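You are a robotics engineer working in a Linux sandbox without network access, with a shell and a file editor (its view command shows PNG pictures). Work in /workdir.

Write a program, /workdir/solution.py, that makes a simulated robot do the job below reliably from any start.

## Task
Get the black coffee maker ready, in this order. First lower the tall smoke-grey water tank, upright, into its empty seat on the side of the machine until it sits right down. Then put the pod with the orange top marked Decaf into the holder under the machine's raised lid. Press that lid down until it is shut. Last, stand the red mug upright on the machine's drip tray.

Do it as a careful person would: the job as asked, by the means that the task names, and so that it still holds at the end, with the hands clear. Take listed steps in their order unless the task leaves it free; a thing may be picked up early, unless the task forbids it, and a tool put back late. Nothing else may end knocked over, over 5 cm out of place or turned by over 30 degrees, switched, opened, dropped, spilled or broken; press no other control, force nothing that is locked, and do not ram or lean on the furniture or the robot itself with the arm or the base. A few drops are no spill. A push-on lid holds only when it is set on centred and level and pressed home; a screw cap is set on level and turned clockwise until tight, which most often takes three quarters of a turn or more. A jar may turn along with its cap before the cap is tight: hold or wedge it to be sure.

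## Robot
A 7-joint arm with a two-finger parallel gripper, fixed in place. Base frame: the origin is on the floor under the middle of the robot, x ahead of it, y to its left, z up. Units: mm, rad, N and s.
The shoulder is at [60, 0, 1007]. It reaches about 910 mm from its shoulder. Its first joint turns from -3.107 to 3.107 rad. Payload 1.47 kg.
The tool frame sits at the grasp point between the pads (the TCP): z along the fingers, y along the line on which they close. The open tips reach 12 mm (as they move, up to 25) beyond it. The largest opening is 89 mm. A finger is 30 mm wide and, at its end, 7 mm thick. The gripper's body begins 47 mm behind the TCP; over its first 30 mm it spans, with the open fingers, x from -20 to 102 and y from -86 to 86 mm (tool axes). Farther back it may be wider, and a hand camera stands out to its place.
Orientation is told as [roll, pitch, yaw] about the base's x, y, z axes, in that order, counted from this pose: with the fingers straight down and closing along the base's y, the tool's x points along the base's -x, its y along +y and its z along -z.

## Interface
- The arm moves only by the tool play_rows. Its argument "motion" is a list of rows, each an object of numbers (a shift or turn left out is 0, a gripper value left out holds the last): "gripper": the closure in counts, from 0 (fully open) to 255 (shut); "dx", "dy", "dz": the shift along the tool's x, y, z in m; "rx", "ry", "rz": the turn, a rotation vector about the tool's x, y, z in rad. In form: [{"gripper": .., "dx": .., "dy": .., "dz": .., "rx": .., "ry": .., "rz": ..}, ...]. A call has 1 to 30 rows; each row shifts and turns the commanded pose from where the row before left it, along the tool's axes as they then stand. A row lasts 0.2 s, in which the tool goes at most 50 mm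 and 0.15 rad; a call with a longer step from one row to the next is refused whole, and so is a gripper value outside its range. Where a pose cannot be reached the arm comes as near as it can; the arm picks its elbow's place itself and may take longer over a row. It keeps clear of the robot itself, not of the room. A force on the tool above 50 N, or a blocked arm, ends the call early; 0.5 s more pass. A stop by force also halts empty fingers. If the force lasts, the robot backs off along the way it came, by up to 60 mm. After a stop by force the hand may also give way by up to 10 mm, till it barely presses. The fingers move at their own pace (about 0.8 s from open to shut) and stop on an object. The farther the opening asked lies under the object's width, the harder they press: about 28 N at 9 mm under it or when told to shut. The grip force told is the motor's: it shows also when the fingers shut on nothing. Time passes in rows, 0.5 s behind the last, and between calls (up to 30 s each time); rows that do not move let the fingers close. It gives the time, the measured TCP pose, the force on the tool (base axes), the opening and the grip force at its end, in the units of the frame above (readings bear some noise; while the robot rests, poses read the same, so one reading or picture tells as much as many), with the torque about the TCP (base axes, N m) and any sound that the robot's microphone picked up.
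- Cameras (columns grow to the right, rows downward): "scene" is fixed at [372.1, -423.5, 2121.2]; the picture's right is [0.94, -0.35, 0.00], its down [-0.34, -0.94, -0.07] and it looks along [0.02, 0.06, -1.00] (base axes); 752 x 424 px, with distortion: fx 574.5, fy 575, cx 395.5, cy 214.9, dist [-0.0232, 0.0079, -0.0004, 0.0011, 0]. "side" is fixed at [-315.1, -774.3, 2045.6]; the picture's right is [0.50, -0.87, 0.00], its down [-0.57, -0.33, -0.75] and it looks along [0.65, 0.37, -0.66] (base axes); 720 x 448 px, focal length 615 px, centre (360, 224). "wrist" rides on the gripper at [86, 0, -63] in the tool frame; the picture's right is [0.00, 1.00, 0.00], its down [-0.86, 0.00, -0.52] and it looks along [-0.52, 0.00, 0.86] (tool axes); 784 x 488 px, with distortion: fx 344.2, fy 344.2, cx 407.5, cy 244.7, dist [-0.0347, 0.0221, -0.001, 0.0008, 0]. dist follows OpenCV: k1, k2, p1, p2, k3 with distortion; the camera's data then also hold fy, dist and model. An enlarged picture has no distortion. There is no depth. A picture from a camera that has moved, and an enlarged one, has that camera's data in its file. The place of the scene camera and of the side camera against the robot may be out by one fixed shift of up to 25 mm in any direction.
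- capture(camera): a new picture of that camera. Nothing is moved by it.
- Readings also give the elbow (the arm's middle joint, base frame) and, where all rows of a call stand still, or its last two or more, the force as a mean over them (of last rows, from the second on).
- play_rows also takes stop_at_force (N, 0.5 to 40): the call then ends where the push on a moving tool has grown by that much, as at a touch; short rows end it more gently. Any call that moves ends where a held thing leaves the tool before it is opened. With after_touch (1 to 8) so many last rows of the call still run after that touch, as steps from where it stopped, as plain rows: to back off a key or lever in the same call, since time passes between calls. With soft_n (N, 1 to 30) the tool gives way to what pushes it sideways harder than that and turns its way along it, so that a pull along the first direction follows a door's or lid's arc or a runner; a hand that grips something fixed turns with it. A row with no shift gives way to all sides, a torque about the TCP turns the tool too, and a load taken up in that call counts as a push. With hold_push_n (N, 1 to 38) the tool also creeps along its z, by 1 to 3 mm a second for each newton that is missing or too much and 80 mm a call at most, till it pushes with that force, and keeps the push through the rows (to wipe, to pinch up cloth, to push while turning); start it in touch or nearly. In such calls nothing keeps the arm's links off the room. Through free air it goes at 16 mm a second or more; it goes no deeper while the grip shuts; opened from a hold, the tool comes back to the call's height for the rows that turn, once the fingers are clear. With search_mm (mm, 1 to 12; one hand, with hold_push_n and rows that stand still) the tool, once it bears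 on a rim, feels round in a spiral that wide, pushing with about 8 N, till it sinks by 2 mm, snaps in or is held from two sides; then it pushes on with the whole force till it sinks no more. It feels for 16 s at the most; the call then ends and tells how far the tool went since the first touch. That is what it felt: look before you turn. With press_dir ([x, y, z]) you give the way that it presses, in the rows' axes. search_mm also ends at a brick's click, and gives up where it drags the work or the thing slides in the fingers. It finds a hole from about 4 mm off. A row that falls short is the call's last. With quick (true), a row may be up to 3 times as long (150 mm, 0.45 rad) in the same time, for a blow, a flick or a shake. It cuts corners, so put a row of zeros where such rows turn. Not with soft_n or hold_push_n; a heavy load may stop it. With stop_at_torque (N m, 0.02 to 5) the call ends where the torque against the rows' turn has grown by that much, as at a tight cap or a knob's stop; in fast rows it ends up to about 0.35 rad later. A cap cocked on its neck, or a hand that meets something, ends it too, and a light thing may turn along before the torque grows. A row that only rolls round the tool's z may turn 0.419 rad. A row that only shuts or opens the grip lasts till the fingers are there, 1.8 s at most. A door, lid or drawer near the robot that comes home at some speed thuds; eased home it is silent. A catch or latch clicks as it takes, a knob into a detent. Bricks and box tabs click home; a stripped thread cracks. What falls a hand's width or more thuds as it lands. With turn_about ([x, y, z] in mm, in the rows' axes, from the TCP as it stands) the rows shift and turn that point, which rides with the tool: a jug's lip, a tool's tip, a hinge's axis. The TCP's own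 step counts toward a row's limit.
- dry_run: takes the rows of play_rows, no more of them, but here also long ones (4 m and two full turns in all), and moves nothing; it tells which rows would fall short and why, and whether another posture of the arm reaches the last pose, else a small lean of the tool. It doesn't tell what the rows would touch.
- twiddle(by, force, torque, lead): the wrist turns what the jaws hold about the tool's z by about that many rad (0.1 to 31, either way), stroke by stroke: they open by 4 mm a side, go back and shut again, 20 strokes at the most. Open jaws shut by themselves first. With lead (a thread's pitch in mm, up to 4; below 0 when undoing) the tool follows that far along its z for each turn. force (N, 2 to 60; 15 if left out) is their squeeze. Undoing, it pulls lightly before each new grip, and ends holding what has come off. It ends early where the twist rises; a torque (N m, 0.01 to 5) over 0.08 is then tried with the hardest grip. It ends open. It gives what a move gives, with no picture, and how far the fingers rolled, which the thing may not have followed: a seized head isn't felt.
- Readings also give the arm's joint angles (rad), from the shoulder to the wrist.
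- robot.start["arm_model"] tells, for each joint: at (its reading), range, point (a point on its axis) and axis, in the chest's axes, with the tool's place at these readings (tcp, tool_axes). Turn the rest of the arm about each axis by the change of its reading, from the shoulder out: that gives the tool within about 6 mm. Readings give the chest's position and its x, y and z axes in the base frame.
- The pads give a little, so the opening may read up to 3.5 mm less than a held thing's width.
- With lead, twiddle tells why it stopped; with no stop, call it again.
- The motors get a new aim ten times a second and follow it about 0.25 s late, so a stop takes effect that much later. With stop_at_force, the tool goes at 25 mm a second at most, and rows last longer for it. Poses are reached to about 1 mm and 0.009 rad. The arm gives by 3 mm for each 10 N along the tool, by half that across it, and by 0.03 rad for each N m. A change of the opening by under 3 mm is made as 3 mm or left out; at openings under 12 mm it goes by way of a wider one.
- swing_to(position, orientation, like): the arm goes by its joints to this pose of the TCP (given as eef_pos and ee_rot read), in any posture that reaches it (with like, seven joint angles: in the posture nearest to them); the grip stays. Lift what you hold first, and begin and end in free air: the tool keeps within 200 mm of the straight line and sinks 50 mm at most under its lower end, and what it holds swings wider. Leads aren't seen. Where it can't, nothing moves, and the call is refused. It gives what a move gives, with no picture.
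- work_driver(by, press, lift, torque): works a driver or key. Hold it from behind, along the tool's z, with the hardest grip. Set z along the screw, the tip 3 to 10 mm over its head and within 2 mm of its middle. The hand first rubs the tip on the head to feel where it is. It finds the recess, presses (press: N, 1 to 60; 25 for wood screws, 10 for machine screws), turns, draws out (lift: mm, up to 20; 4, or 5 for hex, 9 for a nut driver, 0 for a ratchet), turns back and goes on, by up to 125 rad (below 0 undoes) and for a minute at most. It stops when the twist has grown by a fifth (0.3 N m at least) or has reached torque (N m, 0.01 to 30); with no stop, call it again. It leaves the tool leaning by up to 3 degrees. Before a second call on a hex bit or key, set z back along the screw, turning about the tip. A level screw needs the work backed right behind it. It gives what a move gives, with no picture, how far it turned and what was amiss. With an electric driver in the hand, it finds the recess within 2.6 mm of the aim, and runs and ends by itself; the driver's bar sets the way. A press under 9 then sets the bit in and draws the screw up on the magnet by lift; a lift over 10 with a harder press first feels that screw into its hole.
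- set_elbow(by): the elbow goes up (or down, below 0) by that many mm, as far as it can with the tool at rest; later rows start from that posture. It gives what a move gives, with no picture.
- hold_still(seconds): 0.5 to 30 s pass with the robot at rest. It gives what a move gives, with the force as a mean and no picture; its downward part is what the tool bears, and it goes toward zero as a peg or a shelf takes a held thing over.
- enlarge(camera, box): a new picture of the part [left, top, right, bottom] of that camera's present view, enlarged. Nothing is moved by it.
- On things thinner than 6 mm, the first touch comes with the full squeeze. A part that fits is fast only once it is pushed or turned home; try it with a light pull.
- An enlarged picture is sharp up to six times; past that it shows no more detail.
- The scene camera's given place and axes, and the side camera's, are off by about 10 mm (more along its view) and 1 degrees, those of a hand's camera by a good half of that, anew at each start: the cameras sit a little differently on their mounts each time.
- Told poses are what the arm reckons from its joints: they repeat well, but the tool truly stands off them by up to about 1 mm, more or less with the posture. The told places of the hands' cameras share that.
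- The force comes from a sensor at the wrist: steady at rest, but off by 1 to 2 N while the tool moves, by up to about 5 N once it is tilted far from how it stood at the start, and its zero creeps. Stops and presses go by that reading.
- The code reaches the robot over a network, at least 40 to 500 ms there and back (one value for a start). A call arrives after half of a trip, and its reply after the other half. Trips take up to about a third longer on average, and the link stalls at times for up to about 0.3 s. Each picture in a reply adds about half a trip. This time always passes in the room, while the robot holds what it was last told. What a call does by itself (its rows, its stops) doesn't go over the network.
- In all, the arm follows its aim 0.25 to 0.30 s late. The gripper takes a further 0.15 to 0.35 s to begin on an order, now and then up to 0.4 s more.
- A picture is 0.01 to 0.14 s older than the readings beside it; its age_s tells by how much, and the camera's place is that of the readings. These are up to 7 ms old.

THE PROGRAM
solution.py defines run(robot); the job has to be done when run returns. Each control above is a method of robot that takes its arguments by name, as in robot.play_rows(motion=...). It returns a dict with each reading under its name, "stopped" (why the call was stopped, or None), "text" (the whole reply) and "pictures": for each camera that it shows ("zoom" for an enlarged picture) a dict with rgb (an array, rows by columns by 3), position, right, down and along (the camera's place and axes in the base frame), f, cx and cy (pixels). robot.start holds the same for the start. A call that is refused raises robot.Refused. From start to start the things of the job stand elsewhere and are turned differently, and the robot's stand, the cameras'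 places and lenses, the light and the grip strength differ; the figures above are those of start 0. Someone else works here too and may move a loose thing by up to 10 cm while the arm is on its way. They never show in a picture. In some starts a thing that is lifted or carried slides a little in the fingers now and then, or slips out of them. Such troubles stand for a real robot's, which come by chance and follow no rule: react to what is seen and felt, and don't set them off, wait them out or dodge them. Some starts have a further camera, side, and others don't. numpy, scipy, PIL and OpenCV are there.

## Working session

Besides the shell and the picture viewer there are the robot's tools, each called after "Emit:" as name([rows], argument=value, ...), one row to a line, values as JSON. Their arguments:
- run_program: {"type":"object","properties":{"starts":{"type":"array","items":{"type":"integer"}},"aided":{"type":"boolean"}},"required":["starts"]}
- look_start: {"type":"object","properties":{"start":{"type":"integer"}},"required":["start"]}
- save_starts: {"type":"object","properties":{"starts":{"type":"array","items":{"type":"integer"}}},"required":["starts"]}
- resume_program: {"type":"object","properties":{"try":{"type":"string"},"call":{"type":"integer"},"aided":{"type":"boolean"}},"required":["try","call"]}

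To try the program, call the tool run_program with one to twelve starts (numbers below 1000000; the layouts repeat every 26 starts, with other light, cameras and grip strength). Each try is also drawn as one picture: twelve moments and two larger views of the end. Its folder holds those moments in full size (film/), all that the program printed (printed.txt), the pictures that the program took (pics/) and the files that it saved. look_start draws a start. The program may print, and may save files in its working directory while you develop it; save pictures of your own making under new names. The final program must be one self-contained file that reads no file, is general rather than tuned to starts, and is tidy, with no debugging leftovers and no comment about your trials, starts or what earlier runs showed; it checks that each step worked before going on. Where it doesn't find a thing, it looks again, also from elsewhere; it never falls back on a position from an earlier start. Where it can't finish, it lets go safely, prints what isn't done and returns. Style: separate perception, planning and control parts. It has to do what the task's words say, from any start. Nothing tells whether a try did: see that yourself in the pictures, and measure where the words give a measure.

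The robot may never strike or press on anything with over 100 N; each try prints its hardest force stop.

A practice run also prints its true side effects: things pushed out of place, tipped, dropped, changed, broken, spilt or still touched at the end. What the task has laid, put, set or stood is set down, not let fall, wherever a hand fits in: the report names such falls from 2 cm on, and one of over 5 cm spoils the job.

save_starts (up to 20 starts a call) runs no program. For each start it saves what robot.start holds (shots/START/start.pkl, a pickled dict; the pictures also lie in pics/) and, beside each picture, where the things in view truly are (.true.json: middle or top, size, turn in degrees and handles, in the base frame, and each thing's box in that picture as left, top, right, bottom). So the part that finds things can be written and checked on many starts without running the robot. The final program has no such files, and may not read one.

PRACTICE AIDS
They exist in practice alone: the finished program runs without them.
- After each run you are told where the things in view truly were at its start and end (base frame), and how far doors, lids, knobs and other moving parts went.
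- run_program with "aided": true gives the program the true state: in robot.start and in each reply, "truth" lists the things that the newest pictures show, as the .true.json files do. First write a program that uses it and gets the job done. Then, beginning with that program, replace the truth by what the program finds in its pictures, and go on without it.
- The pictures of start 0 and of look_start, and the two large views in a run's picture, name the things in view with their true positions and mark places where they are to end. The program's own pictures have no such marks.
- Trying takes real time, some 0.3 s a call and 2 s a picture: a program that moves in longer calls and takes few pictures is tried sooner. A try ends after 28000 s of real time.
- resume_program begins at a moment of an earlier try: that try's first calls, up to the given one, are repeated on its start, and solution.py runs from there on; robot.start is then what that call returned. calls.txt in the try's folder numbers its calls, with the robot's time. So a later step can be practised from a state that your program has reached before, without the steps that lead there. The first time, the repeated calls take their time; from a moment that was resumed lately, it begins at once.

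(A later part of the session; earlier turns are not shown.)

Emit:
run_program(starts=[110,116,117,118,119,120])

```text
start 110: the program ran to its end; ended at 325 s after 235 calls; force stops 0; side effects: none; picture: runs/032_start110/film.png
truly, at the start (base frame, mm): water tank middle [562.0, -63.0, 1040.0], turned -134.0 degrees; water tank seat top [731.0, 148.0, 935.0], turned -45.0 degrees; coffee pod middle [819.0, -191.0, 936.0], turned -102.0 degrees; pod holder top [704.0, -46.0, 1130.0], turned -45.0 degrees; pod lid middle [719.0, -31.0, 1240.0], turned to 61.9 degrees (shut 0.0, open 75.0); mug middle [775.0, -322.0, 963.0], turned 52.0 degrees; drip tray top [704.0, -46.0, 935.0], turned -45.0 degrees
truly, at the end (base frame, mm): water tank middle [731.0, 150.0, 1060.0], turned -45.0 degrees; coffee pod middle [703.0, -44.0, 1151.0], turned -61.0 degrees; pod holder top [704.0, -46.0, 1130.0], turned -45.0 degrees; pod lid middle [701.0, -49.0, 1189.0], turned to -0.0 degrees (shut 0.0, open 75.0); mug middle [695.0, -35.0, 983.0], turned 92.0 degrees; drip tray top [704.0, -46.0, 935.0], turned -45.0 degrees; pod coffee maker middle [739.0, 46.0, 1062.0], turned -45.0 degrees; large cup button middle [827.0, 28.0, 1212.0], slid to -0.0 (shut 0.0, open 2.0); coffee pod middle [924.0, -112.0, 940.0], turned 165.0 degrees; small cup button middle [778.0, 78.0, 1212.0], slid to -0.0 (shut 0.0, open 2.0); coffee pod middle [962.0, -151.0, 940.0], turned 45.0 degrees; coffee drawer middle [817.0, -43.0, 779.0], slid to 0.0 (shut 0.0, open 444.0); coffee pod box middle [963.0, -79.0, 1035.0], turned 45.0 degrees; coffee pod middle [960.0, -76.0, 940.0], turned -155.0 degrees; coffee maker power button middle [845.0, 95.0, 1212.0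], slid to -0.0 (shut 0.0, open 2.0); coffee pod middle [998.0, -115.0, 940.0], turned 85.0 degrees
truly, parts that move: pod lid turns from 0 (shut) to 75 (open) degrees: 61.9 at the start, -0 to 61.9 on the way, -0 at the end; large cup button slides from 0 (shut) to 2 (open) mm: -0 at the start, -0 to -0 on the way, -0 at the end; small cup button slides from 0 (shut) to 2 (open) mm: -0 at the start, -0 to -0 on the way, -0 at the end; coffee maker power button slides from 0 (shut) to 2 (open) mm: -0 at the start, -0 to -0 on the way, -0 at the end; disc tray slides from 0 (shut) to 135 (open) mm: 0 at the start, 0 to 0 on the way, 0 at the end; radio power button slides from 0 (shut) to 2 (open) mm: -0 at the start, -0 to -0 on the way, -0 at the end; left dish cabinet door turns from 0 (shut) to 100 (open) degrees: 0 at the start, 0 to 0 on the way, 0 at the end; right glass cabinet door turns from 0 (shut) to 100 (open) degrees: 0 at the start, 0 to 0 on the way, 0 at the end
tank:wall c15 h1 d40 [ -87.7 -112.3  915. ]
  t47.7 pic11 slid tank [ -0.6  -0.  -18.1] 0.1 at [ -89.9 -113.   914. ]
The tank has slid in the fingers; looking again.
tank:wall c14 h1 d40 [ -89.1 -112.   915. ]
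pod:top c9 h45 d18 [183.4 -20.9 915. ]
  pinch [(44.2, 45.6, 2.0), (np.float64(43.6), 45.6, 27.4), (np.float64(44.6), 45.6, 1.3), (np.float64(44.0), 45.6, 25.3), (0, 45.6, 27.4)]
  squeeze 28.1 45.6
  squeeze 28.3 45.6
  squeeze 28.0 45.6
  squeeze 27.9 45.6
  squeeze 27.9 45.6
mug:body c5 h62 d8 [ 248.5 -163.9  915. ]
  t234.8 pic44 check_place mug None
  t234.8 pic44 update mug None
The mug is not where it was; looking again.
mug:body c5 h62 d8 [ 297.  -144.6  915. ]
  t263.8 pic53 slid mug [ -0.9   4.2 -13.6] 0.3 at [   0.3 -131.8  914. ]
The mug has slid in the fingers; looking again.
mug:body c5 h108 d8 [  -1.2 -132.8  915. ]
The coffee maker is ready.

start 116: the program ran to its end; ended at 205 s after 145 calls; force stops 0; side effects: none; picture: runs/032_start116/film.png
truly, at the start (base frame, mm): water tank middle [573.0, -163.0, 1040.0], turned -45.0 degrees; water tank seat top [731.0, 7.0, 935.0], turned -45.0 degrees; coffee pod middle [634.0, -286.0, 936.0], turned 155.0 degrees; pod holder top [704.0, -187.0, 1130.0], turned -45.0 degrees; pod lid middle [719.0, -172.0, 1240.0], turned to 61.9 degrees (shut 0.0, open 75.0); mug middle [772.0, -376.0, 963.0], turned 5.0 degrees; drip tray top [704.0, -187.0, 935.0], turned -45.0 degrees; whiskey glass middle [671.0, 256.0, 1260.0], turned -49.0 degrees; whiskey glass middle [600.0, 330.0, 1260.0], turned -33.0 degrees; whiskey glass middle [530.0, 400.0, 1260.0], turned -49.0 degrees; small cup button middle [778.0, -64.0, 1212.0], slid to -0.0 (shut 0.0, open 2.0); tumbler middle [640.0, 289.0, 1503.0], turned -33.0 degrees; whiskey glass middle [460.0, 474.0, 1260.0], turned -47.0 degrees; tumbler middle [580.0, 345.0, 1503.0], turned -39.0 degrees; whiskey glass middle [743.0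, 330.0, 1260.0], turned -34.0 degrees; whiskey glass middle [602.0, 468.0, 1260.0], turned -46.0 degrees
truly, at the end (base frame, mm): water tank middle [732.0, 8.0, 1060.0], turned -45.0 degrees; coffee pod middle [702.0, -185.0, 1151.0], turned 173.0 degrees; pod holder top [704.0, -187.0, 1130.0], turned -45.0 degrees; pod lid middle [701.0, -190.0, 1189.0], turned to -0.0 degrees (shut 0.0, open 75.0); mug middle [713.0, -193.0, 983.0], turned 6.0 degrees; drip tray top [704.0, -187.0, 935.0], turned -45.0 degrees; pod coffee maker middle [739.0, -96.0, 1062.0], turned -45.0 degrees; small cup button middle [778.0, -64.0, 1212.0], slid to -0.0 (shut 0.0, open 2.0); large cup button middle [827.0, -113.0, 1212.0], slid to -0.0 (shut 0.0, open 2.0); coffee drawer middle [817.0, -184.0, 779.0], slid to 0.0 (shut 0.0, open 444.0); coffee maker power button middle [845.0, -46.0, 1212.0], slid to -0.0 (shut 0.0, open 2.0); coffee pod middle [962.0, -292.0, 940.0], turned 45.0 degrees; coffee pod box middle [963.0, -220.0, 1035.0], turned 45.0 degrees; coffee pod middle [998.0, -256.0, 940.0], turned 85.0 degrees
truly, parts that move: pod lid turns from 0 (shut) to 75 (open) degrees: 61.9 at the start, -0 to 61.9 on the way, -0 at the end; small cup button slides from 0 (shut) to 2 (open) mm: -0 at the start, -0 to -0 on the way, -0 at the end; large cup button slides from 0 (shut) to 2 (open) mm: -0 at the start, -0 to -0 on the way, -0 at the end; coffee maker power button slides from 0 (shut) to 2 (open) mm: -0 at the start, -0 to -0 on the way, -0 at the end; disc tray slides from 0 (shut) to 135 (open) mm: 0 at the start, 0 to 0 on the way, 0 at the end; radio power button slides from 0 (shut) to 2 (open) mm: -0 at the start, -0 to -0 on the way, -0 at the end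; coffee drawer slides from 0 (shut) to 444 (open) mm: 0 at the start, 0 to 0 on the way, 0 at the end; disc play button slides from 0 (shut) to 2 (open) mm: -0 at the start, -0 to -0 on the way, -0 at the end
tank:wall c8 h90 d40 [-108.8  -75.7  915. ]
pod:top c8 h75 d21 [  21.4 -118.6  915. ]
  pinch [(44.2, 46.3, 17.2), (np.float64(44.9), 46.3, 2.9), (np.float64(44.4), 46.3, 18.4), (np.float64(45.2), 46.3, 27.2), (0, 46.3, 28.1)]
  squeeze 27.9 46.3
  squeeze 27.8 46.3
  squeeze 27.7 46.3
  squeeze 27.6 46.3
  squeeze 27.9 46.3
mug:body c6 h74 d8 [171.2 -99.6 915. ]
The coffee maker is ready.

start 117: the program ran to its end; ended at 153 s after 101 calls; force stops 0; side effects: none; picture: runs/032_start117/film.png
truly, at the start (base frame, mm): water tank middle [270.0, 440.0, 1040.0], turned 0.0 degrees; water tank seat top [262.0, 672.0, 935.0], turned 0.0 degrees; coffee pod middle [645.0, 350.0, 936.0], turned 22.0 degrees; pod holder top [380.0, 515.0, 1130.0], turned 0.0 degrees; pod lid middle [380.0, 537.0, 1240.0], turned to 61.9 degrees (shut 0.0, open 75.0); mug middle [662.0, 468.0, 963.0], turned 7.0 degrees; drip tray top [380.0, 515.0, 935.0], turned 0.0 degrees
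truly, at the end (base frame, mm): water tank middle [261.0, 675.0, 1060.0], turned 1.0 degrees; coffee pod middle [388.0, 419.0, 934.0], turned 82.0 degrees; pod holder top [380.0, 515.0, 1130.0], turned 0.0 degrees; pod lid middle [380.0, 537.0, 1240.0], turned to 61.8 degrees (shut 0.0, open 75.0); mug middle [662.0, 468.0, 963.0], turned 7.0 degrees; drip tray top [380.0, 515.0, 935.0], turned 0.0 degrees; pod coffee maker middle [341.0, 605.0, 1062.0], turned 0.0 degrees; small cup button middle [345.0, 655.0, 1212.0], slid to -0.0 (shut 0.0, open 2.0)
truly, parts that move: pod lid turns from 0 (shut) to 75 (open) degrees: 61.9 at the start, 61.8 to 61.9 on the way, 61.8 at the end; large cup button slides from 0 (shut) to 2 (open) mm: -0 at the start, -0 to -0 on the way, -0 at the end; small cup button slides from 0 (shut) to 2 (open) mm: -0 at the start, -0 to -0 on the way, -0 at the end; coffee maker power button slides from 0 (shut) to 2 (open) mm: -0 at the start, -0 to -0 on the way, -0 at the end; disc tray slides from 0 (shut) to 135 (open) mm: 0 at the start, 0 to 0 on the way, 0 at the end; radio power button slides from 0 (shut) to 2 (open) mm: -0 at the start, -0 to -0 on the way, -0 at the end; chip clip jaw turns from 0 (shut) to 24 (open) degrees: -0 at the start, -0 to -0 on the way, -0 at the end; coffee drawer slides from 0 (shut) to 444 (open) mm: 0 at the start, 0 to 0 on the way, 0 at the end
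tank:wall c8 h90 d40 [-109.9  -75.7  915. ]
pod:top c8 h75 d21 [ 264.7 -164.4  915. ]
  pinch [(44.2, 46.4, 17.2), (np.float64(44.9), 50.4, 1.8), (np.float64(44.3), 46.4, 17.2), (np.float64(45.0), 46.4, 3.2), (0, 46.4, 27.7)]
  squeeze 27.4 46.4
  t 121.5 STOP stopped in row 20: the held thing left the tool; the commanded pose is now the measured one None [   3.  -114.6  987. ] 8.7 [ 0.1 -0.2  0.2]
  squeeze 2.1 8.7
The pod slipped out; looking again.
  t141.6 pic26 update pod None
Stopped: the pod can't be taken where it is. Not done: the pod is not in the holder; the lid is not shut; the mug is not on the drip tray.

start 118: the program ran to its end; ended at 236 s after 160 calls; force stops 0; side effects: none; picture: runs/032_start118/film.png
truly, at the start (base frame, mm): water tank middle [220.0, 390.0, 1040.0], turned 0.0 degrees; water tank seat top [212.0, 622.0, 935.0], turned 0.0 degrees; coffee pod middle [319.0, 350.0, 936.0], turned -40.0 degrees; pod holder top [330.0, 465.0, 1130.0], turned 0.0 degrees; pod lid middle [330.0, 487.0, 1240.0], turned to 61.9 degrees (shut 0.0, open 75.0); mug middle [542.0, 388.0, 963.0], turned 165.0 degrees; drip tray top [330.0, 465.0, 935.0], turned 0.0 degrees
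truly, at the end (base frame, mm): water tank middle [212.0, 622.0, 1060.0], turned 1.0 degrees; coffee pod middle [331.0, 467.0, 1151.0], turned -48.0 degrees; pod holder top [330.0, 465.0, 1130.0], turned 0.0 degrees; pod lid middle [330.0, 461.0, 1189.0], turned to -0.0 degrees (shut 0.0, open 75.0); mug middle [312.0, 458.0, 983.0], turned 166.0 degrees; drip tray top [330.0, 465.0, 935.0], turned 0.0 degrees; pod coffee maker middle [291.0, 555.0, 1062.0], turned 0.0 degrees; large cup button middle [365.0, 605.0, 1212.0], slid to -0.0 (shut 0.0, open 2.0); small cup button middle [295.0, 605.0, 1212.0], slid to -0.0 (shut 0.0, open 2.0); coffee pod middle [587.0, 574.0, 940.0], turned 90.0 degrees; coffee drawer middle [408.0, 547.0, 779.0], slid to 0.0 (shut 0.0, open 444.0); coffee pod box middle [537.0, 625.0, 1035.0], turned 90.0 degrees; coffee pod middle [533.0, 625.0, 940.0], turned -110.0 degrees; coffee maker power button middle [330.0, 665.0, 1212.0], slid to -0.0 (shut 0.0, open 2.0); coffee pod middle [587.0, 625.0, 940.0], turned 130.0 degrees; coffee pod middle [533.0, 676.0, 940.0], turned -70.0 degrees
truly, parts that move: pod lid turns from 0 (shut) to 75 (open) degrees: 61.9 at the start, 0 to 61.9 on the way, -0 at the end; large cup button slides from 0 (shut) to 2 (open) mm: -0 at the start, -0 to -0 on the way, -0 at the end; small cup button slides from 0 (shut) to 2 (open) mm: -0 at the start, -0 to -0 on the way, -0 at the end; coffee maker power button slides from 0 (shut) to 2 (open) mm: -0 at the start, -0 to -0 on the way, -0 at the end; disc tray slides from 0 (shut) to 135 (open) mm: 0 at the start, 0 to 0 on the way, 0 at the end; radio power button slides from 0 (shut) to 2 (open) mm: -0 at the start, -0 to -0 on the way, -0 at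 the end; coffee drawer slides from 0 (shut) to 444 (open) mm: 0 at the start, 0 to 0 on the way, 0 at the end; disc play button slides from 0 (shut) to 2 (open) mm: -0 at the start, -0 to -0 on the way, -0 at the end
tank:wall c7 h90 d40 [-111.  -74.  915.]
  t54.5 pic15 slid tank [ 0.5 -0.9 -7.1] 0.1 at [-121.2  155.4  961.4]
pod:top c8 h90 d21 [ -11.4 -115.   915. ]
  pinch [(44.2, 46.5, 17.4), (np.float64(44.9), 46.5, 1.3), (np.float64(44.3), 46.5, 18.5), (np.float64(45.1), 54.9, 0.9), (0, 46.5, 27.4)]
  squeeze 27.7 46.5
  squeeze 27.6 46.5
  squeeze 25.9 45.6
  squeeze 26.2 45.6
  squeeze 26.7 45.6
mug:body c6 h104 d8 [229.4 -83.7 915. ]
  t184.5 pic35 check_place mug None
  t184.5 pic35 update mug None
The mug is not where it was; looking again.
mug:body c6 h106 d8 [ 150.4 -129.7  915. ]
The coffee maker is ready.

start 119: the program ran to its end; ended at 264 s after 203 calls; force stops 0; side effects: none; picture: runs/032_start119/film.png
truly, at the start (base frame, mm): water tank middle [420.0, 290.0, 1040.0], turned 0.0 degrees; water tank seat top [412.0, 522.0, 935.0], turned 0.0 degrees; coffee pod middle [833.0, 237.0, 936.0], turned 94.0 degrees; pod holder top [530.0, 365.0, 1130.0], turned 0.0 degrees; pod lid middle [530.0, 387.0, 1240.0], turned to 61.9 degrees (shut 0.0, open 75.0); mug middle [726.0, 377.0, 963.0], turned 175.0 degrees; drip tray top [530.0, 365.0, 935.0], turned 0.0 degrees
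truly, at the end (base frame, mm): water tank middle [413.0, 522.0, 1060.0], turned 0.0 degrees; water tank seat top [412.0, 522.0, 935.0], turned 0.0 degrees; coffee pod middle [531.0, 368.0, 1151.0], turned 126.0 degrees; pod lid middle [530.0, 361.0, 1189.0], turned to -0.0 degrees (shut 0.0, open 75.0); mug middle [523.0, 345.0, 983.0], turned -120.0 degrees; drip tray top [530.0, 365.0, 935.0], turned 0.0 degrees; pod coffee maker middle [491.0, 455.0, 1062.0], turned 0.0 degrees; small cup button middle [495.0, 505.0, 1212.0], slid to -0.0 (shut 0.0, open 2.0); large cup button middle [565.0, 505.0, 1212.0], slid to -0.0 (shut 0.0, open 2.0); coffee maker power button middle [530.0, 565.0, 1212.0], slid to -0.0 (shut 0.0, open 2.0); coffee drawer middle [608.0, 447.0, 779.0], slid to 0.0 (shut 0.0, open 444.0); coffee pod middle [733.0, 474.0, 940.0], turned -150.0 degrees
truly, parts that move: pod lid turns from 0 (shut) to 75 (open) degrees: 61.9 at the start, -0 to 61.9 on the way, -0 at the end; large cup button slides from 0 (shut) to 2 (open) mm: -0 at the start, -0 to -0 on the way, -0 at the end; small cup button slides from 0 (shut) to 2 (open) mm: -0 at the start, -0 to -0 on the way, -0 at the end; coffee maker power button slides from 0 (shut) to 2 (open) mm: -0 at the start, -0 to -0 on the way, -0 at the end; disc tray slides from 0 (shut) to 135 (open) mm: 0 at the start, 0 to 0 on the way, 0 at the end; radio power button slides from 0 (shut) to 2 (open) mm: -0 at the start, -0 to -0 on the way, -0 at the end; chip clip jaw turns from 0 (shut) to 24 (open) degrees: -0 at the start, -0 to -0 on the way, -0 at the end; coffee drawer slides from 0 (shut) to 444 (open) mm: 0 at the start, 0 to 0 on the way, 0 at the end
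tank:wall c7 h90 d40 [-111.1  -74.7  915. ]
pod:top c8 h60 d21 [ 303.6 -128.8  915. ]
  pinch [(44.2, 44.8, 1.0), (np.float64(43.5), 44.8, 2.5), (np.float64(43.0), 44.8, 27.4), (np.float64(44.0), 44.8, 0.9), (0, 44.8, 27.6)]
  squeeze 27.7 44.8
  squeeze 28.2 44.8
  squeeze 28.2 44.8
  squeeze 27.1 44.5
  squeeze 27.6 44.5
mug:*brim c9 h69 d45 [213.   10.5 915. ]
mug:handle c7 h46 d20 [  -0.3 -133.7  915. ]
The coffee maker is ready.

start 120: the program ran to its end; ended at 257 s after 165 calls; force stops 0; side effects: none; picture: runs/032_start120/film.png
truly, at the start (base frame, mm): water tank middle [320.0, 390.0, 1040.0], turned 0.0 degrees; water tank seat top [312.0, 622.0, 935.0], turned 0.0 degrees; coffee pod middle [611.0, 303.0, 936.0], turned 103.0 degrees; pod holder top [430.0, 465.0, 1130.0], turned 0.0 degrees; pod lid middle [430.0, 487.0, 1240.0], turned to 61.9 degrees (shut 0.0, open 75.0); mug middle [729.0, 351.0, 963.0], turned -95.0 degrees; drip tray top [430.0, 465.0, 935.0], turned 0.0 degrees
truly, at the end (base frame, mm): water tank middle [312.0, 625.0, 1060.0], turned 0.0 degrees; coffee pod middle [429.0, 467.0, 1151.0], turned 102.0 degrees; pod holder top [430.0, 465.0, 1130.0], turned 0.0 degrees; pod lid middle [430.0, 461.0, 1189.0], turned to -0.0 degrees (shut 0.0, open 75.0); mug middle [435.0, 443.0, 983.0], turned -75.0 degrees; drip tray top [430.0, 465.0, 935.0], turned 0.0 degrees; pod coffee maker middle [390.0, 555.0, 1062.0], turned 0.0 degrees; large cup button middle [465.0, 605.0, 1212.0], slid to -0.0 (shut 0.0, open 2.0); small cup button middle [395.0, 605.0, 1212.0], slid to -0.0 (shut 0.0, open 2.0); coffee drawer middle [508.0, 547.0, 779.0], slid to 0.0 (shut 0.0, open 444.0); coffee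 pod box middle [637.0, 625.0, 1035.0], turned 90.0 degrees; coffee pod middle [633.0, 625.0, 940.0], turned -110.0 degrees; coffee maker power button middle [430.0, 665.0, 1212.0], slid to -0.0 (shut 0.0, open 2.0); coffee pod middle [687.0, 625.0, 940.0], turned 130.0 degrees; coffee pod middle [633.0, 676.0, 940.0], turned -70.0 degrees
truly, parts that move: pod lid turns from 0 (shut) to 75 (open) degrees: 61.9 at the start, -0 to 61.9 on the way, -0 at the end; large cup button slides from 0 (shut) to 2 (open) mm: -0 at the start, -0 to -0 on the way, -0 at the end; small cup button slides from 0 (shut) to 2 (open) mm: -0 at the start, -0 to -0 on the way, -0 at the end; coffee maker power button slides from 0 (shut) to 2 (open) mm: -0 at the start, -0 to -0 on the way, -0 at the end; radio power button slides from 0 (shut) to 2 (open) mm: -0 at the start, -0 to -0 on the way, -0 at the end; disc tray slides from 0 (shut) to 135 (open) mm: 0 at the start, 0 to 0 on the way, 0 at the end; disc play button slides from 0 (shut) to 2 (open) mm: -0 at the start, -0 to -0 on the way, -0 at the end; chip clip jaw turns from 0 (shut) to 24 (open) degrees: -0 at the start, -0 to -0 on the way, -0 at the end
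  swing off [0.36, -1.03, 0.19, 2.38, 0.76, 0.78, -0.65] [1.78, -0.73, -0.3, 1.88, 2.35, -0.97, -2.55] None
tank:wall c8 h90 d40 [-109.9  -75.8  915. ]
  t70.7 pic13 slid tank [ 0.  -0.9 -6.7] 0.2 at [-122.2  -27.8  962.8]
pod:top c8 h90 d21 [ 180.9 -162.1  915. ]
  pinch [(44.2, 46.4, 17.1), (np.float64(44.9), 46.4, 26.7), (np.float64(45.9), 46.4, 2.0), (np.float64(45.3), 46.4, 1.9), (0, 46.4, 27.4)]
  squeeze 27.7 46.4
  squeeze 27.4 46.4
  squeeze 27.6 46.4
  squeeze 27.8 46.4
  squeeze 27.9 46.4
mug:handle c5 h88 d30 [301.2 -96.6 915. ]
The coffee maker is ready.
```

```bash
cd /workdir && ls && wc -l src/*.py
```

```text
ba.py
ba8.pkl
build.py
cam.py
crop.py
dbg.py
dev.py
ds.py
e1.py
e2.py
e3.py
e_goto.py
ed.py
exp1.py
fake.py
fall.sh
fstub.py
kin.py
lib0.py
mm.py
mont.py
mv.py
ortho.py
ov.py
ov2.py
ov3.py
p1.py
p10.py
p11.py
p12.py
p2.py
p3.py
p4.py
p5.py
p6.py
p7.py
p8.py
p9.py
pics
q1.py
q2.py
q3.py
q4.py
replay.py
runs
sfm.pkl
sfm.py
shots
sol_dev.py
solution.py
src
src_bak1
src_bak2
src_bak3
start0
stub.py
summ.py
sv.py
sw.py
t1.py
t2.py
t3.py
t4.py
t5.py
t6.py
t7.py
t_things.py
tr.py
tune.pkl
tune.py
tv.py
v
x.py
  163 src/a_head.py
  191 src/b_shapes.py
  601 src/c_percept.py
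  655 src/d_plan.py
  106 src/e_control.py
  327 src/f_job.py
 2043 total
```

```bash
cd /workdir && cat src/a_head.py src/b_shapes.py
```

```text
"""Gets the pod coffee maker ready: tank into its seat, pod into the holder, lid shut, mug on the tray.

Lengths are in mm and angles in degrees, except for joint angles. Poses are 4 x 4 matrices. All is
reckoned in the machine's frame: the origin is on the floor under the pod holder, x runs to the right
as one faces the machine, y to its back and z up. The frame is found anew in the pictures of each run.

Parts: geometry, shapes, perception, planning, control, and the job itself.
"""
import itertools
from collections import Counter
from dataclasses import dataclass, field, replace

import cv2
import numpy as np
from scipy.spatial.transform import Rotation


class Failed(Exception):
    """A step could not be done."""


# ======================================================================================================
# Geometry
# ======================================================================================================

def shift(x=0.0, y=0.0, z=0.0):
    pose = np.eye(4)
    pose[:3, 3] = x, y, z
    return pose


def turn(axis, degrees):
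    c, s = np.cos(np.radians(degrees)), np.sin(np.radians(degrees))
    i, j = {"x": (1, 2), "y": (2, 0), "z": (0, 1)}[axis]
    pose = np.eye(4)
    pose[i, i], pose[i, j], pose[j, i], pose[j, j] = c, -s, s, c
    return pose


def stand(x, y, z, yaw=0.0):
    """The pose of an upright thing."""
    return shift(x, y, z) @ turn("z", yaw)


def aim(heading, dip, roll=0.0):
    """The tool pointing along a heading, dipped under the level; at roll 0 its camera is on top."""
    return turn("z", heading) @ turn("y", dip + 90) @ turn("z", 180 + roll)


def twist(vector):
    """The pose for a turn (rotation vector, rad) followed by a shift."""
    pose = shift(*vector[3:])
    pose[:3, :3] = cv2.Rodrigues(np.array(vector[:3], float))[0]
    return pose


def inverse(pose):
    return np.linalg.inv(pose)


def apply(pose, points):
    return np.asarray(points, float) @ pose[:3, :3].T + pose[:3, 3]


def unit(vectors):
    return vectors / np.maximum(np.linalg.norm(vectors, axis=-1, keepdims=True), 1e-9)


def wrap(degrees, period=360.0):
    return (degrees + period / 2) % period - period / 2


def heading_of(vector):
    return float(np.degrees(np.arctan2(vector[1], vector[0])))


def yaw_of(pose):
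    return heading_of(pose[:, 0])


def dip_of(vector):
    return float(np.degrees(np.arctan2(-vector[2], np.hypot(vector[0], vector[1]))))


def tilt_of(pose):
    return float(np.degrees(np.arccos(np.clip(pose[2, 2], -1, 1))))


def gap(a, b):
    """The distance and the angle between two poses."""
    cosine = (np.trace(a[:3, :3].T @ b[:3, :3]) - 1) / 2
    return np.linalg.norm(b[:3, 3] - a[:3, 3]), np.degrees(np.arccos(np.clip(cosine, -1, 1)))


def interpolate(waypoints, step=20.0, angle=6.0):
    """Poses along straight lines through the waypoints, the first and the last included."""
    poses = [np.array(waypoints[:1])]
    for a, b in zip(waypoints, waypoints[1:]):
        distance, degrees = gap(a, b)
        count = int(np.ceil(max(distance / step, degrees / angle, 1e-6)))
        shares = np.arange(1, count + 1)[:, None] / count
        rotation = Rotation.from_matrix(a[:3, :3].T @ b[:3, :3]).as_rotvec()
        part = np.tile(np.eye(4), (count, 1, 1))
        part[:, :3, :3] = a[:3, :3] @ Rotation.from_rotvec(shares * rotation).as_matrix()
        part[:, :3, 3] = a[:3, 3] + shares * (b[:3, 3] - a[:3, 3])
        poses.append(part)
    return np.concatenate(poses)


def grid(*axes):
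    return np.array(list(itertools.product(*axes)), float)


def ring(radius, z, count):
    angles = np.arange(count) * 2 * np.pi / count
    return np.c_[radius * np.cos(angles), radius * np.sin(angles), np.full(count, float(z))]


def oval(half, power, z, count):
    """Points round a level superellipse, and the outward normals there."""
    plan = ring(1, 0, count)[:, :2]
    plan /= np.linalg.norm(plan, power, axis=1, keepdims=True)
    normals = np.sign(plan) * np.abs(plan) ** (power - 1) / half
    return np.c_[plan * half, np.full(count, float(z))], unit(np.c_[normals, np.zeros(count)])


@dataclass(frozen=True)
class Solid:
    """A box whose upright edges are rounded; fully rounded it is a cylinder."""
    name: str
    pose: np.ndarray
    half: np.ndarray
    radius: float = 0.0

    def moved(self, pose):
        return replace(self, pose=pose @ self.pose)

    def grown(self, margin):
        return replace(self, half=self.half + margin, radius=self.radius + margin)

    def distance(self, points):
        local = np.abs((points - self.pose[:3, 3]) @ self.pose[:3, :3]) - self.half
        x, y, z = local[..., 0] + self.radius, local[..., 1] + self.radius, local[..., 2]
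        plan = np.hypot(np.maximum(x, 0), np.maximum(y, 0)) + np.minimum(np.maximum(x, y), 0) - self.radius
        return np.hypot(np.maximum(plan, 0), np.maximum(z, 0)) + np.minimum(np.maximum(plan, z), 0)

    def hides(self, eye, points, inset=0.0):
        """Tells for each point whether the box, shrunk by the inset, lies between it and the eye."""
        local = inverse(self.pose)
        start = apply(local, eye)
        way = apply(local, points) - start
        way[np.abs(way) < 1e-9] = 1e-9
        half = np.maximum(self.half - inset, 0.01)
        a, b = (-half - start) / way, (half - start) / way
        enter, leave = np.minimum(a, b).max(-1), np.maximum(a, b).min(-1)
        return (enter < leave) & (enter < 1) & (leave > 0)


def box(name, x, y, z, radius=0.0):
    bounds = np.array([x, y, z], float)
    return Solid(name, shift(*bounds.mean(1)), (bounds[:, 1] - bounds[:, 0]) / 2, radius)


# ======================================================================================================
# Shapes: the machine and what stands round it, the things of the job, and the robot
# ======================================================================================================

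COUNTER_Z = 915.0
COUNTER_X, COUNTER_Y = (-160.0, 765.0), (-193.0, 470.0)
TRAY_Z = 935.0
SEAT = stand(-118, 157, 935)
SEAT_LIP_Z = 950.5
HOLDER_FLOOR_Z, HOLDER_TOP_Z = 1130.0, 1155.5
LID_HINGE = shift(0, 51, 1193)
LID_RAISED, LID_WIDEST = 60.0, 75.0

MACHINE = [
    box("tray", (-74, 74), (-64, 66), (COUNTER_Z, 935.5), 8.5),
    box("seat", (-159, 76), (66, 244.5), (COUNTER_Z, 935), 6),
    box("seat", (-158.5, -155), (66, 244.5), (930, SEAT_LIP_Z), 1.5),
    box("seat", (-158.5, -78), (66, 70), (930, SEAT_LIP_Z), 1.5),
    box("body", (-80, 80), (64, 245), (935, 1210.5), 21),
    box("buttons", (-55, 55), (125, 215), (1210, 1216)),
    box("head", (-73.5, 73.5), (-54, 66), (1092, HOLDER_FLOOR_Z), 7),
    box("head", (-74.5, 74.5), (-55.5, 54), (HOLDER_FLOOR_Z, HOLDER_TOP_Z), 3),
]
LID = [
    box("lid", (-74, 74), (-106.5, 6), (-12, 11.5), 11),
    box("lid", (-75, -68), (-111, 4.5), (-35.5, -10), 2),
    box("lid", (68, 75), (-111, 4.5), (-35.5, -10), 2),
    box("lid", (-75, 75), (-111, -103), (-35.5, -10), 2),
    box("lid", (-48, 48), (-127.5, -104), (-9, 3), 5),
]
KITCHEN = [
    box("counter", COUNTER_X, COUNTER_Y, (0, COUNTER_Z)),
    box("drawers", COUNTER_X, (-250, COUNTER_Y[0]), (0, 895)),
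    box("stove", (765, 1500), (-270, 470), (0, 940)),
    box("desk", (-1500, -160), (30, 470), (0, 800)),
    box("candle", (-700, -470), (30, 200), (800, 950)),
    box("bottles", (-1500, -270), (160, 470), (800, 1130)),
    box("cabinet", (-220, 1500), (172, 470), (1322, 2300)),
    box("cabinet", (-1500, -215), (172, 470), (1198, 2300)),
    box("knob", (165, 225), (135, 175), (1420, 1480)),
    box("radio", (30, 415), (210, 470), (1235, 1322)),
    box("carton", (165, 300), (78, 245), (COUNTER_Z, 1100)),
    box("carton", (112, 180), (78, 245), (1080, 1160)),
    box("clip", (375, 445), (20, 130), (COUNTER_Z, 940)),
    box("dish", (505, 610), (10, 200), (COUNTER_Z, 1010)),
    box("crockery", (75, 765), (200, 470), (COUNTER_Z, 1160)),
]
ROBOT_STAND = [
    box("column", (-3, 123), (-63, 63), (740, 1060), 63),
    box("platform", (-165, 170), (-135, 220), (0, 745)),
    box("mast", (-142, -68), (133, 207), (740, 1500), 37),
    box("mast", (-190, 70), (70, 290), (1480, 1620)),
]


def lid_pose(angle):
    return LID_HINGE @ turn("x", -angle)


def lid_solids(angle):
    return [part.moved(lid_pose(angle)) for part in LID]


@dataclass(frozen=True, eq=False)
class Thing:
    """A loose thing. Its origin is the middle of its foot; skin holds points on its outside, and home is
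    where it is to end, give or take the leeway. It may slide only so far in the fingers. A light one is held
    with a light squeeze (N)."""
    name: str
    height: float
    solids: list
    skin: np.ndarray
    home: np.ndarray
    leeway: tuple
    most_slide: float
    squeeze: float = None

    def is_home(self, pose):
        top = (0, 0, self.height)
        return bool((np.abs(apply(pose, top) - apply(self.home, top)) < self.leeway).all() and tilt_of(pose) < 15)

    def at(self, pose):
        return [part.moved(pose) for part in self.solids]


TANK_HALF, TANK_INSIDE, TANK_POWER = np.array([34.0, 81.6]), np.array([31.0, 74.5]), 4.6
TANK_HEIGHT, TANK_WALL = 249.5, 3.0
POD_TOP, POD_FOOT, POD_HEIGHT, POD_GRIP = 23.5, 17.0, 43.7, 45.0
POD_TAPER = np.degrees(np.arctan2(POD_TOP - POD_FOOT, POD_HEIGHT))
MUG_RADIUS, MUG_INSIDE, MUG_HEIGHT = 41.0, 37.0, 95.8
HANDLE_REACH, HANDLE_Z, HANDLE_RADIUS = 77.0, (14.0, 82.0), 5.5

TANK = Thing("tank", TANK_HEIGHT, [box("tank", (-34, 34), (-81.5, 81.5), (0, TANK_HEIGHT), 22)],
             np.concatenate([oval(TANK_HALF, TANK_POWER, z, 40)[0] for z in np.linspace(0, TANK_HEIGHT, 9)]),
             SEAT, (8, 10, 6), 9)
POD = Thing("pod", POD_HEIGHT, [box("pod", (-POD_TOP, POD_TOP), (-POD_TOP, POD_TOP), (0, POD_HEIGHT), POD_TOP)],
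            np.r_[ring(POD_FOOT, 0, 8), ring(POD_TOP, POD_HEIGHT, 12)],
            stand(0, 0, HOLDER_FLOOR_Z), (11, 11, 8), 6, 9)
MUG = Thing("mug", MUG_HEIGHT,
            [box("mug", (-MUG_RADIUS, MUG_RADIUS), (-MUG_RADIUS, MUG_RADIUS), (0, MUG_HEIGHT), MUG_RADIUS),
             box("handle", (MUG_RADIUS, HANDLE_REACH), (-HANDLE_RADIUS, HANDLE_RADIUS), HANDLE_Z)],
            np.r_[ring(MUG_RADIUS, 0, 16), ring(MUG_RADIUS, MUG_HEIGHT, 16),
                  grid((60, HANDLE_REACH), (-HANDLE_RADIUS, HANDLE_RADIUS), HANDLE_Z)],
            stand(0, 0, TRAY_Z), (17, 17, 8), 10)
THINGS = (TANK, POD, MUG)


def lying(x, y, heading):
    """The pose of a pod on its side on the counter, its top towards a heading and its y axis upward."""
    return (stand(x, y, COUNTER_Z + (POD_TOP + POD_FOOT) / 2 - 0.3, heading + 90) @ turn("x", 90 - POD_TAPER)
            @ shift(z=-POD_HEIGHT / 2))


def is_lying(thing, pose):
    return thing is POD and tilt_of(pose) > 45


def resting(thing, pose):
    """The pose at rest on the counter, right under this one, that is most like it."""
    if is_lying(thing, pose):
        return lying(*apply(pose, (0, 0, POD_HEIGHT / 2))[:2], heading_of(pose[:, 2]))
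    return stand(*pose[:2, 3], COUNTER_Z, yaw_of(pose))


def on_counter(thing, pose):
    distance, degrees = gap(pose, resting(thing, pose))
    return distance < 8 and degrees < (30 if is_lying(thing, pose) else 10)


def beneath(thing, pose):
    """Where a thing comes to rest if it falls straight down."""
    levels = [z for z in (HOLDER_TOP_Z, TRAY_Z) if z < pose[2, 3] + 3
              and any(solid.distance(np.r_[pose[:2, 3], z - 2]) < 0 for solid in MACHINE)]
    return shift(z=max(levels, default=COUNTER_Z) - COUNTER_Z) @ resting(thing, pose)


FULL_OPENING = 89.0
PAD_HALF_WIDTH = 16.0
CAMERA_MOUNT = shift(86, 0, -63) @ turn("y", -31.2)


def link_angle(opening):
    return np.arccos((opening / 2 - 9) / 55)


def tip_reach(opening):
    """How far the fingertips stand out beyond the tool's origin."""
    return 12 + 55 * (np.sin(link_angle(opening)) - np.sin(link_angle(FULL_OPENING)))


def finger_solids(opening):
    """Each finger's pad, its blade and the thicker part behind, in the tool's frame."""
    y, tip = opening / 2, tip_reach(opening)
    parts = [box("pad", (-15.6, 15.6), (y, y + 2), (tip - 38, tip), 1),
             box("blade", (-15.2, 15.2), (y + 1.5, y + 7.9), (tip - 40, tip - 0.6), 1),
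             box("root", (-17, 17), (y + 2, y + 35), (tip - 70, tip - 14))]
    return parts + [part.moved(turn("z", 180)) for part in parts]


def balls(points, radius):
    return np.c_[points, np.full(len(points), float(radius))]


def finger_balls(opening):
    """The two fingers as balls (x, y, z, radius) in the tool's frame."""
    y, tip = opening / 2, tip_reach(opening)
    finger = balls(np.r_[grid((-PAD_HALF_WIDTH, 0, PAD_HALF_WIDTH), (y, y + 7), (tip, tip - 13, tip - 26, tip - 40)),
                         grid((-9, 9), (y + 13,), (tip - 8, tip - 30))], 0)
    return np.r_[finger, finger * (1, -1, 1, 1)]


def palm_balls(opening):
    """The rest of the hand: finger links, body, plug and camera."""
    y, tip = opening / 2, tip_reach(opening)
    knuckle = link_angle(opening) - np.radians(26)
    links = balls(np.r_[grid((-8, 8), (y + 11,), (tip - 46,)),
                        [(0, y + 26, tip - 61), (0, 35 + 46 * np.cos(knuckle), -91 + 46 * np.sin(knuckle))]], 9)
    rim = np.array([(1, 0), (1, 0.45), (0.85, 0.85), (0, 1), (-0.85, 0.85), (-1, 0.45), (-1, 0)])
    body = np.concatenate([np.c_[rim * (x, wide), np.full(len(rim), z)] for x, wide, z in
                           [(21, 46, -47), (25, 53, -65), (29, 53, -90), (33, 52, -115), (38, 48, -145)]])
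    plug = grid((-57,), (16,), (-82, -102, -122))
    camera = np.array([(x, 13, z) for x, z in [(96, -66), (104, -77), (111, -88), (89, -101), (76, -80), (86, -73)]])
    half = np.r_[links, balls(np.r_[body, plug, camera], 0)]
    middle = balls([(0, 0, -47), (45, 0, -117), (60, 0, -107), (75, 0, -98)], 0) + (0, 0, 0, 1) * np.c_[[0, 7, 7, 7]]
    return np.r_[half, half[half[:, 1] > 0] * (1, -1, 1, 1), middle]


def hand_balls(opening):
    return np.r_[finger_balls(opening), palm_balls(opening)]
```

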